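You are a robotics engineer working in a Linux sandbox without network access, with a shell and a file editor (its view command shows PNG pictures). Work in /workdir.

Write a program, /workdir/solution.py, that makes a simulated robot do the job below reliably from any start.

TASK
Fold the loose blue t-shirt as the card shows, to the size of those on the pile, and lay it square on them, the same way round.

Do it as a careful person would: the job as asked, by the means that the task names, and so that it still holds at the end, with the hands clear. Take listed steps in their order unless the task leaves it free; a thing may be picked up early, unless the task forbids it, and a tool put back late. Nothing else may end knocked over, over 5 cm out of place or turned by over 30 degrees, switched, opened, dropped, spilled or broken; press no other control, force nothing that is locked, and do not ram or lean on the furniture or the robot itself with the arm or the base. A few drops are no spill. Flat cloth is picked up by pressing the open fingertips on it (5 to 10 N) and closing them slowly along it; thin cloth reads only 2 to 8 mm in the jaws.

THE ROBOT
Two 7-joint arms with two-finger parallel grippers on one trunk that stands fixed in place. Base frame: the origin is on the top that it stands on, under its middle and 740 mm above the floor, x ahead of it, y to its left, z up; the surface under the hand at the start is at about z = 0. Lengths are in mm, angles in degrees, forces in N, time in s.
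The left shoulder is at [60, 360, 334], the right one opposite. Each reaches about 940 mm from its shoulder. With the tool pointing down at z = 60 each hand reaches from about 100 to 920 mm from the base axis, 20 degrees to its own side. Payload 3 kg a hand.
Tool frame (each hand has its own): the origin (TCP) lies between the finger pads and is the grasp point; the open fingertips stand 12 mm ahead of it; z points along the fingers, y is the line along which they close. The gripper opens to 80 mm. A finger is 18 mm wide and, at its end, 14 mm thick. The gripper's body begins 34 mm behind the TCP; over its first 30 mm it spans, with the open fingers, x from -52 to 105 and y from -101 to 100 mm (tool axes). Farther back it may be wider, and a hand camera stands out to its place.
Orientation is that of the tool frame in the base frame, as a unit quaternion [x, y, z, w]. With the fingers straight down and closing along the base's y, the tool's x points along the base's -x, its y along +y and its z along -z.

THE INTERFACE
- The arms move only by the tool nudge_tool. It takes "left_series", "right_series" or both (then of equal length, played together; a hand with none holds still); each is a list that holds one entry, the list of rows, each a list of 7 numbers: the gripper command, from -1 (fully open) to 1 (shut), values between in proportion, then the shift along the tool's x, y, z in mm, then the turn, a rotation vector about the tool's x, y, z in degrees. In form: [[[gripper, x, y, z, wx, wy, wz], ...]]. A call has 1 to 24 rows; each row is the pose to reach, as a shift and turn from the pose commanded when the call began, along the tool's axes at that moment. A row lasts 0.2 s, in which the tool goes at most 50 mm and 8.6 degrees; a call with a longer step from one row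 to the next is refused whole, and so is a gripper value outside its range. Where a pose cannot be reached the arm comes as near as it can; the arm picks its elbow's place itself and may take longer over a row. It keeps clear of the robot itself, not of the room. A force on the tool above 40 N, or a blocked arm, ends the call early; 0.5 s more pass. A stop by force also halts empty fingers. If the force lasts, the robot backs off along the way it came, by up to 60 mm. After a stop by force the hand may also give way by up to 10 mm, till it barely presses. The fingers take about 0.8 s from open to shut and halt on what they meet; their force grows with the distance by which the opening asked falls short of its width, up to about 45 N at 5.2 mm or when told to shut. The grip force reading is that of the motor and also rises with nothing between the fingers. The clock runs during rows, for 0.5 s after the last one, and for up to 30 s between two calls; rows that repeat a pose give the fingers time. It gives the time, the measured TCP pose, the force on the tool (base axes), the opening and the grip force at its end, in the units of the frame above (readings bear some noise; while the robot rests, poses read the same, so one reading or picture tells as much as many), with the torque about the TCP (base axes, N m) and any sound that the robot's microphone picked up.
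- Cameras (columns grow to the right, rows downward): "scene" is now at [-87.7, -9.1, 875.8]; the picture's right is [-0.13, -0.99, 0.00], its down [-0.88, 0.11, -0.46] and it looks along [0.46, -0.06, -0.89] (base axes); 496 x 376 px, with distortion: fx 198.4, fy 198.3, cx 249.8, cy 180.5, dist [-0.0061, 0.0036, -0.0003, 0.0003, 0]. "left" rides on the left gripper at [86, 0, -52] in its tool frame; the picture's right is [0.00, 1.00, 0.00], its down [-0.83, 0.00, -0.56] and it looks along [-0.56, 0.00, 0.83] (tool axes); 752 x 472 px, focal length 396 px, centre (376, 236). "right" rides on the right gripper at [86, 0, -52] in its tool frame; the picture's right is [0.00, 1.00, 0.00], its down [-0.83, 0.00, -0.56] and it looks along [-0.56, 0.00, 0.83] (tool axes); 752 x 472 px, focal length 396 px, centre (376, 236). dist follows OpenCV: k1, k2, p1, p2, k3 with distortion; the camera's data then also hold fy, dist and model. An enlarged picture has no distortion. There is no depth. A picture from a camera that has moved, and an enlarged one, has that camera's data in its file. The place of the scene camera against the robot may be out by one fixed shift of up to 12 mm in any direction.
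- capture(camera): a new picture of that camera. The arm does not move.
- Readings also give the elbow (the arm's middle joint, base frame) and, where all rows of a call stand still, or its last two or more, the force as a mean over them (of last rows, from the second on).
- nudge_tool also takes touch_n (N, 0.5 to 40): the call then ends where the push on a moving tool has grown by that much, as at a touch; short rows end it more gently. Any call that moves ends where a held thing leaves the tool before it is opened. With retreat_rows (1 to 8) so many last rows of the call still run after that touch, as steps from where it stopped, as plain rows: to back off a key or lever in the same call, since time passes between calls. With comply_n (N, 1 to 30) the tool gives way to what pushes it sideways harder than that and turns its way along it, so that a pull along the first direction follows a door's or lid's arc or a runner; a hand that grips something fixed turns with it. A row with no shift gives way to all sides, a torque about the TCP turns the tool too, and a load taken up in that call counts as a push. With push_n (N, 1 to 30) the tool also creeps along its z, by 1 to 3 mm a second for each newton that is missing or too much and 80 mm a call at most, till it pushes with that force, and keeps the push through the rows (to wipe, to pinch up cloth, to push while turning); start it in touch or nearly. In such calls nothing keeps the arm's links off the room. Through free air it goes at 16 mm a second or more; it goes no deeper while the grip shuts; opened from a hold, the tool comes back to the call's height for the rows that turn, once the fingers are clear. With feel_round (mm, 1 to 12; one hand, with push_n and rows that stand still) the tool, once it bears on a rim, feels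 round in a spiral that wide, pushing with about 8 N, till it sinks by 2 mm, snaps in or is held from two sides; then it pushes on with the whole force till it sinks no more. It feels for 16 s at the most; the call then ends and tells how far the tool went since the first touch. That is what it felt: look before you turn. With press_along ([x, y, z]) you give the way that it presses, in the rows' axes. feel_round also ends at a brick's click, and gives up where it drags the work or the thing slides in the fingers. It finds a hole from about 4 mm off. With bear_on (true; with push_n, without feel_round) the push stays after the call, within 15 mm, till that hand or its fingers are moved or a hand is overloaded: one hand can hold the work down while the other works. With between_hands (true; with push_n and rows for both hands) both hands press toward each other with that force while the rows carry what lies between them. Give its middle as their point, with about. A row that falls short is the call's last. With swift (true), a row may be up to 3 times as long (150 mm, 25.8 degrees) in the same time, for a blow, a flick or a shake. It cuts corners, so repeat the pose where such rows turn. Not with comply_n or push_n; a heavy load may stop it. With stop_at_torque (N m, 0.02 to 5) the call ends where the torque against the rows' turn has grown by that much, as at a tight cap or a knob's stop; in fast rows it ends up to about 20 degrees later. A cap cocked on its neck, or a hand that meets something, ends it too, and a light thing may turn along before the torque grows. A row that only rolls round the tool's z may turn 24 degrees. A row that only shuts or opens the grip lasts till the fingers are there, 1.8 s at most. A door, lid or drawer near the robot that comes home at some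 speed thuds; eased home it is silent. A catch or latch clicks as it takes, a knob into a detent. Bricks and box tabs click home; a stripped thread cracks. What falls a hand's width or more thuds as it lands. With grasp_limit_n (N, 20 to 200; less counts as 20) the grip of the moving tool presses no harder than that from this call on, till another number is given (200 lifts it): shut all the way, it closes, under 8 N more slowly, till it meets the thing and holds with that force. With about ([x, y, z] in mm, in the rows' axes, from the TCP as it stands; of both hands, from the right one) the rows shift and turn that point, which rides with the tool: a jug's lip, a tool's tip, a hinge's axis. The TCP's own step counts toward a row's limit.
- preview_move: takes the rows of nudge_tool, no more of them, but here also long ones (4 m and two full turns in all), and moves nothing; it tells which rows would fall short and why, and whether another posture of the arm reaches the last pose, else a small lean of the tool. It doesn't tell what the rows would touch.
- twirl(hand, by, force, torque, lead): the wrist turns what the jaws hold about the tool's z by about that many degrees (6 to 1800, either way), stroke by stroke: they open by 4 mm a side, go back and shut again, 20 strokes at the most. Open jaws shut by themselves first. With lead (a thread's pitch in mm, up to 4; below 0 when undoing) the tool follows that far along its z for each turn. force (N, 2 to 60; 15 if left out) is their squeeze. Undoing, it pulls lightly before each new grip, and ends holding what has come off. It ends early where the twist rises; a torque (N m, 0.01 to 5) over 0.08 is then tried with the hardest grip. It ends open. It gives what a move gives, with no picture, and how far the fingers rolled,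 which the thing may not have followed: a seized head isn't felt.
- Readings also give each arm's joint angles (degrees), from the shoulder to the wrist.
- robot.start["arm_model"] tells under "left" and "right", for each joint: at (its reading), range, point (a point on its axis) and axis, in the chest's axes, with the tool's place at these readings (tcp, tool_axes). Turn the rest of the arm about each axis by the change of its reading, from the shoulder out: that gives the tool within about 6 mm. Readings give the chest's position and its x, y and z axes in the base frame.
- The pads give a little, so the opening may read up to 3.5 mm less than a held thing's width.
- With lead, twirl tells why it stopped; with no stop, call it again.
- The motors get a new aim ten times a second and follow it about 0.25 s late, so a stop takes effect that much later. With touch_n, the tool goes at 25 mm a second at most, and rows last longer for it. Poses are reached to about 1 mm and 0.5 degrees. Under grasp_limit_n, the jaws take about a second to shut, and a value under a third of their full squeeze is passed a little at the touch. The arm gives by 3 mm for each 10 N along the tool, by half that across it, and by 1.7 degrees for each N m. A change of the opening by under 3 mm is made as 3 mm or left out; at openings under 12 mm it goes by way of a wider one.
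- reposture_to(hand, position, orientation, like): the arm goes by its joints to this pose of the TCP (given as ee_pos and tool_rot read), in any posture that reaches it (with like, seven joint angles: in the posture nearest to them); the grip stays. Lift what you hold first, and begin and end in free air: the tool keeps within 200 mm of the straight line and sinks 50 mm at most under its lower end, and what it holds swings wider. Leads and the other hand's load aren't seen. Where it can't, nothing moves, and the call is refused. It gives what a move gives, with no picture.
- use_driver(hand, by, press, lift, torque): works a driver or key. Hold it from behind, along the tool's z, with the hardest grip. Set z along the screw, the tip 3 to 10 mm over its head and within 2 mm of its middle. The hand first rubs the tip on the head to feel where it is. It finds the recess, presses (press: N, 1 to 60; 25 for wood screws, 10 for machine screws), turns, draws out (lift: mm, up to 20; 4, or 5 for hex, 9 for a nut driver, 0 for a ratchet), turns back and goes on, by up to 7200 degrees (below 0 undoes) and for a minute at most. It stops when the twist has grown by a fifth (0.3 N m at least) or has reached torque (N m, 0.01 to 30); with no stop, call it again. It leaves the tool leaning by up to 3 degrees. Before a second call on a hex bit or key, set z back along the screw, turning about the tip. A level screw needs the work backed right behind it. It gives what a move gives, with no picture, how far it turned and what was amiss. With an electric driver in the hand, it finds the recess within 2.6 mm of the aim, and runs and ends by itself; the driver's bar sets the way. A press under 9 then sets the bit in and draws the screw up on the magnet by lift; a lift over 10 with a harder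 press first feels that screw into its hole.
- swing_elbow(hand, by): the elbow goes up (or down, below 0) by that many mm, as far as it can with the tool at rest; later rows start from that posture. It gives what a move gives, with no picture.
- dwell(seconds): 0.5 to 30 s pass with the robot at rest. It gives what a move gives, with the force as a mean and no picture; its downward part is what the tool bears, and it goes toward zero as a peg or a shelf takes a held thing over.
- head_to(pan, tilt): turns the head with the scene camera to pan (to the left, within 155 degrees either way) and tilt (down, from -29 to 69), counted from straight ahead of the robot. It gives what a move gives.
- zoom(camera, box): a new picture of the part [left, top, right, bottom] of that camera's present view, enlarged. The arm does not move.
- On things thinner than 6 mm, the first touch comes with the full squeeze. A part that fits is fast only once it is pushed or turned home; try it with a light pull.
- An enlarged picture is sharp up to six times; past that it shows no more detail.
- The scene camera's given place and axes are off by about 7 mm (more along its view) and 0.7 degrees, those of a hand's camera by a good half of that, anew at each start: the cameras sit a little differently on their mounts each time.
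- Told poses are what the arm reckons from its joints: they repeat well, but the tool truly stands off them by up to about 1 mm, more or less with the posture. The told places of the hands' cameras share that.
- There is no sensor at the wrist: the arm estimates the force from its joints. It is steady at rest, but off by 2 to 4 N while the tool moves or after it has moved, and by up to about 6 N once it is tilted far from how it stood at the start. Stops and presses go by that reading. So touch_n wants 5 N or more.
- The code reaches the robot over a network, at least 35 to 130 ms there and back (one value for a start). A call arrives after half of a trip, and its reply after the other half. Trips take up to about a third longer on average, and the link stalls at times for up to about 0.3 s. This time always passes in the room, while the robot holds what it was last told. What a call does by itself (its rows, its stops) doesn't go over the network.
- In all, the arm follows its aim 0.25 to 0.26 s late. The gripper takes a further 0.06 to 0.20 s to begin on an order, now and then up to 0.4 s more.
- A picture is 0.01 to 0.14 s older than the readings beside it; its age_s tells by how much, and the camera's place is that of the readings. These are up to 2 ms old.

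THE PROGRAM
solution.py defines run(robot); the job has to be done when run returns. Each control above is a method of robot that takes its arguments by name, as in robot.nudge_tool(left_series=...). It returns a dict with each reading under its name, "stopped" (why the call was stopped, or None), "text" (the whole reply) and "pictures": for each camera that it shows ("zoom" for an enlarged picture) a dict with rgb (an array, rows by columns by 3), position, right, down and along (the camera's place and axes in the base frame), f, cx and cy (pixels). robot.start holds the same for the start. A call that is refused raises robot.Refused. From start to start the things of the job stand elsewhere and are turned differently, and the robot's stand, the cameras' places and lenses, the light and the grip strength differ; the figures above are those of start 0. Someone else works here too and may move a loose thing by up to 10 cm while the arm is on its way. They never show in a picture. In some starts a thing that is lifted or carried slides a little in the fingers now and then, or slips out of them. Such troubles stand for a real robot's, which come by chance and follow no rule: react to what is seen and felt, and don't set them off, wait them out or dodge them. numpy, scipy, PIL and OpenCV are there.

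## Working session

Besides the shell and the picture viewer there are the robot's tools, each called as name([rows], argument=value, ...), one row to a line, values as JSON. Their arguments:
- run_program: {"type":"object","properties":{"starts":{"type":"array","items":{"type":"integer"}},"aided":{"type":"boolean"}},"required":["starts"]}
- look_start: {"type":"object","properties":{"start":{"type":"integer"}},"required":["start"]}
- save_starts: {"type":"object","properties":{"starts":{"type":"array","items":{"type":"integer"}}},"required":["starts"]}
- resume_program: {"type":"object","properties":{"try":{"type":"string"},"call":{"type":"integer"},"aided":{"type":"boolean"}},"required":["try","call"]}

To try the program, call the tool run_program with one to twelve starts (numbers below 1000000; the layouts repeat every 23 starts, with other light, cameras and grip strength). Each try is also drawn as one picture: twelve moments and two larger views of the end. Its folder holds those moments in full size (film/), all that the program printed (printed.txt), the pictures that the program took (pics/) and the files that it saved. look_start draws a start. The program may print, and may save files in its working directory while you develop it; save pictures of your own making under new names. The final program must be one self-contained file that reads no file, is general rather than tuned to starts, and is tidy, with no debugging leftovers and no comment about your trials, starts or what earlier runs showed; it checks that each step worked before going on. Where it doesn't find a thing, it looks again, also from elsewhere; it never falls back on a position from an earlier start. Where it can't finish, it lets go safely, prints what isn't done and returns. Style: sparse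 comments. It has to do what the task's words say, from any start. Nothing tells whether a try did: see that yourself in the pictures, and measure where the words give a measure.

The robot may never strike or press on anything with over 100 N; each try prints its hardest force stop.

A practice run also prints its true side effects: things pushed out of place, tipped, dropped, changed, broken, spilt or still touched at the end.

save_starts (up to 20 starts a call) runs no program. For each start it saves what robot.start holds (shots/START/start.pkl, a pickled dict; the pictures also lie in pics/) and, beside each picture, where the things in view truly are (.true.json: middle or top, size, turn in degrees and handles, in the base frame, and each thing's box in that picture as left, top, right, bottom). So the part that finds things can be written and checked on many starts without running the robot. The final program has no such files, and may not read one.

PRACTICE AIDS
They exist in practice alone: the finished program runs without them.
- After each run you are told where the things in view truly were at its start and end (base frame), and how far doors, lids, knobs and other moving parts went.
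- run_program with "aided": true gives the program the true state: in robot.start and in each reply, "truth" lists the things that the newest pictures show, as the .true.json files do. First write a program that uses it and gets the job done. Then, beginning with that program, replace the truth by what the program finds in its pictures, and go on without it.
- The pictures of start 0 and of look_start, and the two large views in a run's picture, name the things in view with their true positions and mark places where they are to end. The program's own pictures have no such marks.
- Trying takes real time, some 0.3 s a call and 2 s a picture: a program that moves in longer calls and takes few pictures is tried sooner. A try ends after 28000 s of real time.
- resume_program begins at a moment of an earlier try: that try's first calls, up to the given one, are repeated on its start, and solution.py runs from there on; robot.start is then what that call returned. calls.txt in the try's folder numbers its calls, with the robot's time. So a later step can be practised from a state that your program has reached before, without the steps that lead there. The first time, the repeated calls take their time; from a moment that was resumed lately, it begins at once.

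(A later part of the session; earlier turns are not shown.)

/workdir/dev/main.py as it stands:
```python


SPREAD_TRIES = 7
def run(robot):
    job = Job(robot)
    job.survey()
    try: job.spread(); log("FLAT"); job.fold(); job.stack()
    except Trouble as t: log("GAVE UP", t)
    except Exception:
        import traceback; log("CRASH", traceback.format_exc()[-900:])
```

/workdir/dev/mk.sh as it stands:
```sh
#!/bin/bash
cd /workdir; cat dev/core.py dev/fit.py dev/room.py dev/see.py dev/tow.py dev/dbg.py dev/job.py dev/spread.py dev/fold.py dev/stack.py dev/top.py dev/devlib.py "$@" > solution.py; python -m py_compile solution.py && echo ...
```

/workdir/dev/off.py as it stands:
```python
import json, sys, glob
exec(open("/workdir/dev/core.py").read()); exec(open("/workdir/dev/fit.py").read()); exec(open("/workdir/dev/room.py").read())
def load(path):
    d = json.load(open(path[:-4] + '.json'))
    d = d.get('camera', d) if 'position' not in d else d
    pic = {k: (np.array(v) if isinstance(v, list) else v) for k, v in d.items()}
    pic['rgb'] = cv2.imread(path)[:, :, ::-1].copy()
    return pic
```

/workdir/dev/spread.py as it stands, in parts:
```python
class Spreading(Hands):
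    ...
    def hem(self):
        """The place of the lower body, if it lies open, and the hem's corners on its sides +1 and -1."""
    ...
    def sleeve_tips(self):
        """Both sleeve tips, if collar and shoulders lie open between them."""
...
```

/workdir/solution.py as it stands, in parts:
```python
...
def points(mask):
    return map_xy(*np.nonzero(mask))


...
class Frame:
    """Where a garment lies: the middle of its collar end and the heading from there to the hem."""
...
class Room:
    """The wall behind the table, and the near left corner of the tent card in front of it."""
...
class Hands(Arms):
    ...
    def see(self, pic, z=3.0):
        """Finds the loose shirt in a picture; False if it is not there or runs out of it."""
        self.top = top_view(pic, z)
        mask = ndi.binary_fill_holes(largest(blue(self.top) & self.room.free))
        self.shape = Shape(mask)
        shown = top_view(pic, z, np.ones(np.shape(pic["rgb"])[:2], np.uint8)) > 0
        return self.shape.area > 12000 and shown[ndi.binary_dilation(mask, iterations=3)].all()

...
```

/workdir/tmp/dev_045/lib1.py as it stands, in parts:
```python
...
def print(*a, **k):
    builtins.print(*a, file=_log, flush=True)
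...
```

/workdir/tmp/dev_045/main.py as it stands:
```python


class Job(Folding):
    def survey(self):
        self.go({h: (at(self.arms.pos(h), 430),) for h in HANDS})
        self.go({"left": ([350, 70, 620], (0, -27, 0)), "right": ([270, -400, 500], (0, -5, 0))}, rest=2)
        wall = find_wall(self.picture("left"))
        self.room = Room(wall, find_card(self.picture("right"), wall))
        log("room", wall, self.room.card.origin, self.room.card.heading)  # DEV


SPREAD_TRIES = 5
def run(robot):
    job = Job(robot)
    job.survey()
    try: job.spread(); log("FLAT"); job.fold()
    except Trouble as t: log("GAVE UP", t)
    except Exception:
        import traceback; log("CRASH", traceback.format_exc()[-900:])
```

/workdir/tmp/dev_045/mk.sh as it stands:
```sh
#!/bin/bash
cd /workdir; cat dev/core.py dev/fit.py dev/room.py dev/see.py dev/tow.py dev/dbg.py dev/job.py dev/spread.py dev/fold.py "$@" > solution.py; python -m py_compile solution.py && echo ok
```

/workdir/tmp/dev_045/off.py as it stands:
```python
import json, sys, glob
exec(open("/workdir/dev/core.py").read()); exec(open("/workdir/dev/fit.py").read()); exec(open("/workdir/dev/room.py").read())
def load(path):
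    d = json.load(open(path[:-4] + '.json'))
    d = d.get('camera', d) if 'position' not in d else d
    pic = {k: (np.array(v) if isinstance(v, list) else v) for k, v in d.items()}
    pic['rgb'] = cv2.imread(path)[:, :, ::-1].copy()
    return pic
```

View /workdir/tmp/m.png

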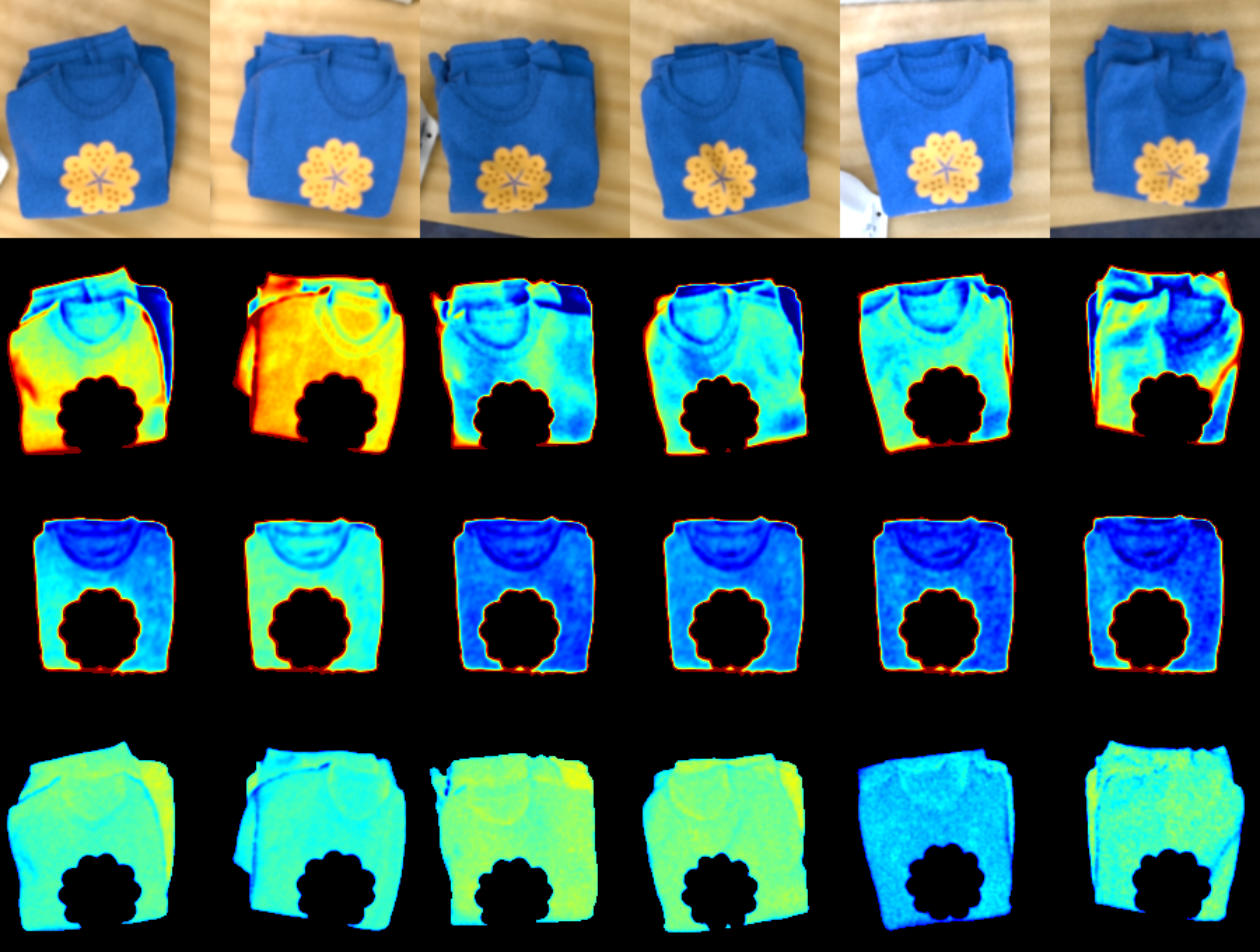

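```bash
cd /workdir; cat tmp/t24.py; python tmp/t24.py | tail -24; cat tmp/t26.py
```

```text
exec(open('/workdir/dev/off.py').read()); exec(open('/workdir/dev/see.py').read()); exec(open('/workdir/dev/tow.py').read()); import pickle,time
L=pickle.load(open('tmp/layouts.pkl','rb')); ims=[]
def px(p): p=np.asarray(p,float); return np.round(np.stack([(220-p[...,1])*.25,(740-p[...,0])*.25],-1)*8).astype(np.int32)
def line(im,P,c,closed=True): cv2.polylines(im,[px(P)],closed,c,1,cv2.LINE_AA,3)
for k,v in L.items():
    R=Room(v['wall'],Frame(*v['card'])); goal=Frame(*v['pile']); start=Frame((v['wall']-170,R.middle),0)
    t=time.time(); hand,rim,pull,f=tow_plan(start,start.table([-88,-104]),goal,R)
    im=np.full((235,265,3),255,np.uint8); cv2.circle(im,tuple(px(FOOT['right'])),int(87*2),(0,0,0),1,cv2.LINE_AA,3)
    line(im,R.card.table([(0,0),(0,193),(-420,193),(-420,0)]),(0,0,0)); C=np.array([(1,1),(1,-1),(-1,-1),(-1,1)])*(104,118); line(im,goal.table(C),(0,160,0))
    line(im,hand,(0,0,255),False)
    for r in rim[::4]: line(im,cv2.convexHull(r.astype(np.float32))[:,0],(255,190,150))
    line(im,f.table(C),(255,0,0))
    m=min(R.turn('right',[at(p,120)],{y+90:0})[1] for p,y in zip(hand,pull))
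    cv2.putText(im,f"{k} mis {misplaced(f,goal):.0f} foot {np.linalg.norm(rim-FOOT['right'],axis=2).min()-87:.0f} card {R.card_gap(rim,0).min():.0f} m {m:.0f}",(2,12),0,.4,(0,0,0)); ims.append(im)
ims+=[ims[0]*0]*(-len(ims)%6); cv2.imwrite('tmp/m.png',np.vstack([np.hstack(ims[i:i+6]) for i in range(0,len(ims),6)])); print(time.time()-t)
0.05497622489929199
exec(open('/workdir/dev/off.py').read()); exec(open('/workdir/dev/see.py').read()); exec(open('/workdir/dev/tow.py').read()); import pickle,re,ast
obs={1:12,2:-7,3:1,4:-4,5:11,8:-2,13:8,19:11,20:-5}; D=[]
for k in obs:
    L=open(f'runs/048_start{k}/log.txt').read().split('\n'); g=lambda p:[l for l in L if l.startswith(p)][-1]
    num=lambda l:[float(v) for v in re.findall(r'-?\d+\.?\d*',l)]
    r,p,t=num(g('room')),num(g('pile')),num(g('TOW')); R=Room(r[0],Frame(r[1:3],r[3])); P=Frame(p[:2],p[2]); S=Frame(t[:2],t[2])
    hand,_,pull,end=tow_plan(S,S.table(t[5:7]),P,R); D.append((k,hand,pull[0],end.heading-P.heading))
def sim(hand,p0,delta,hitch,hitch2):
    a=p0-delta; H=resample(hand,5.0)
    for i,(u,v) in enumerate(zip(H,H[1:])): a+=np.degrees(np.sin(np.radians(heading(v-u)-a))*5/(hitch if i<len(H)-70 else hitch2))
    return a+delta
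for name,f,x0 in (('2',lambda x:(x[0],x[1],x[1]),[10,150]),('3',lambda x:x,[10,150,150])):
    res=lambda x:[sim(h,p0,*f(x))-sim(h,p0,0,185,185)+e-obs[k] for k,h,p0,e in D]
    s=least_squares(res,x0); print(s.x.round(1),s.fun.round(1))
```

View /workdir/tmp/m.png

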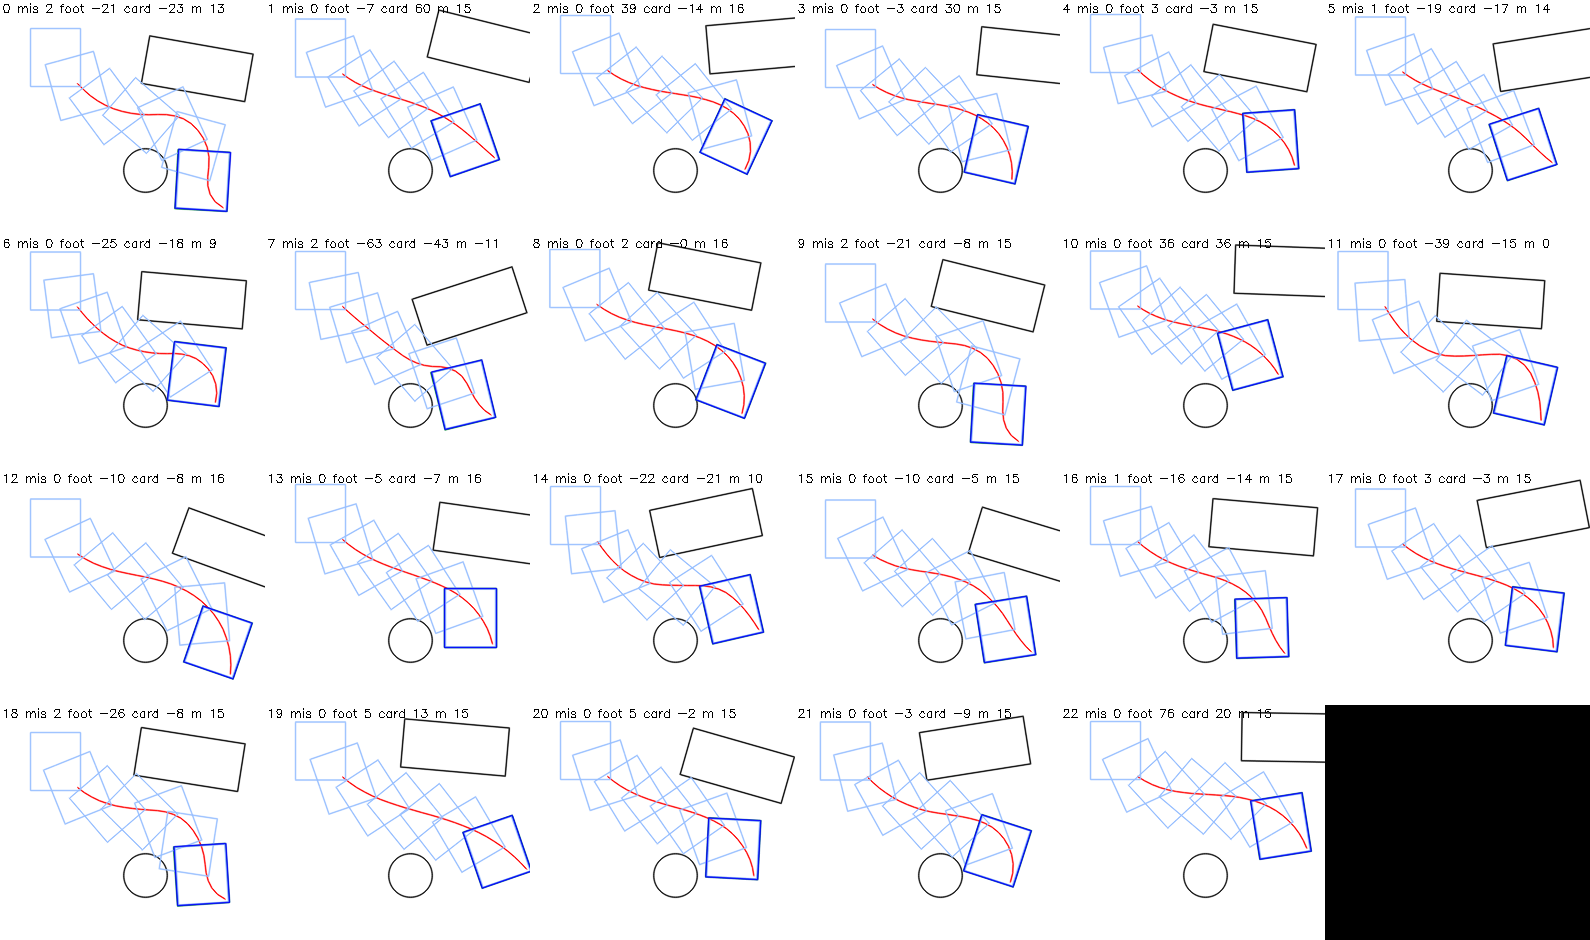

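```bash
cd /workdir
cp dev/spread.py dev/spread_old.py; dev/mk.sh dev/main.py; cat > tmp/t29.py <<'E'
import runpy,pickle,glob,numpy as np,cv2,os,sys
os.chdir('/workdir'); G=runpy.run_path('solution.py'); globals().update({k:v for k,v in G.items() if not k.startswith('__')}); os.chdir('tmp')
for f in sorted(glob.glob('../runs/052_start*/k*_s[1-9].pkl')):
    d=pickle.load(open(f,'rb')); j=Job.__new__(Job); j.room=Room(d['wall'],Frame(*d['card'])); j.see(d['pic'])
    body,_=j.hem(); tips=j.sleeve_tips()
    if body is None and tips is None: continue
    t=[t for t in d['truth'] if t['name']=='blue t-shirt'][0]; H1,H2,S1,S2=np.array(t['own_corners'])[:,:2]; N=np.array(t['neck'])[:2]
    a,b=(H1-H2,(H1+H2)/2-N) if body else (S1-S2,(S1+S2)/2-N)
    chir=np.sign(b[0]*a[1]-b[1]*a[0])
    top=cv2.GaussianBlur(j.top.astype(np.float32),(0,0),0.7); r=top[...,0]/(top[...,2]+5); inner=j.shape.depth>12; base=np.median(r[inner])
    m=inner&(r>base+0.2); P=points(m)
    own=body.own(P) if body and len(P) else np.zeros((0,2))
    print(f[12:-4],'down' if chir>0 else 'UP  ','body',body and round(body.heading),'n',len(P)*4,'text',4*int(((np.abs(own[:,0])<75)&(own[:,1]>215)&(own[:,1]<330)).sum()), np.percentile(own[:,1],[2,98]).round() if len(own) else '')
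E
python tmp/t29.py
```

```text
ok
start0/k03_s1 UP   body None n 0 text 0 
start0/k04_s2 UP   body 181 n 2700 text 2700 [228. 262.]
start11/k03_s1 UP   body None n 0 text 0 
start11/k04_s2 UP   body 180 n 1400 text 1400 [244. 260.]
start11/k05_s3 down body 2 n 8 text 0 [141. 143.]
start12/k09_s4 down body None n 13240 text 0 
start12/k10_s5 down body 180 n 0 text 0 
start12/k11_s6 down body None n 13912 text 0 
start14/k03_s1 UP   body 184 n 4304 text 4296 [217. 258.]
start14/k04_s2 down body 2 n 0 text 0 
start15/k07_s3 UP   body 181 n 3476 text 3476 [220. 259.]
start15/k08_s4 UP   body 181 n 3680 text 3680 [224. 265.]
start15/k11_s6 down body None n 0 text 0 
start16/k03_s1 UP   body 185 n 6232 text 3780 [186. 262.]
start16/k04_s2 down body 0 n 0 text 0 
start18/k03_s1 UP   body None n 0 text 0 
start18/k04_s2 UP   body 182 n 1448 text 1448 [233. 258.]
start18/k05_s3 down body -1 n 40 text 0 [132. 150.]
start18/k06_s4 down body -1 n 0 text 0 
start18/k07_s5 down body -2 n 0 text 0 
start18/k08_s6 UP   body 181 n 2508 text 2508 [230. 265.]
start21/k03_s1 UP   body None n 0 text 0 
start21/k04_s2 UP   body 182 n 1876 text 1876 [234. 261.]
start21/k05_s3 down body 1 n 20 text 0 [192. 200.]
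start22/k03_s1 UP   body None n 0 text 0 
start22/k04_s2 UP   body None n 0 text 0 
start22/k06_s3 down body None n 8220 text 0 
start22/k07_s4 down body 180 n 0 text 0 
start22/k08_s5 UP   body -1 n 14100 text 4424 [114. 264.]
start22/k10_s6 UP   body None n 0 text 0 
start6/k05_s2 UP   body None n 0 text 0 
start6/k06_s3 UP   body 189 n 4796 text 4188 [227. 284.]
start6/k07_s4 down body -2 n 0 text 0 
start7/k05_s2 UP   body None n 0 text 0 
start7/k06_s3 UP   body None n 0 text 0 
start7/k08_s4 UP   body None n 0 text 0 
start7/k09_s5 UP   body 180 n 1244 text 1244 [246. 262.]
start7/k10_s6 down body -2 n 56 text 0 [56. 75.]
start9/k03_s1 UP   body None n 0 text 0 
start9/k04_s2 UP   body 181 n 784 text 784 [250. 261.]
start9/k05_s3 down body 2 n 52 text 0 [132. 151.]
start9/k06_s4 down body -2 n 0 text 0 
```

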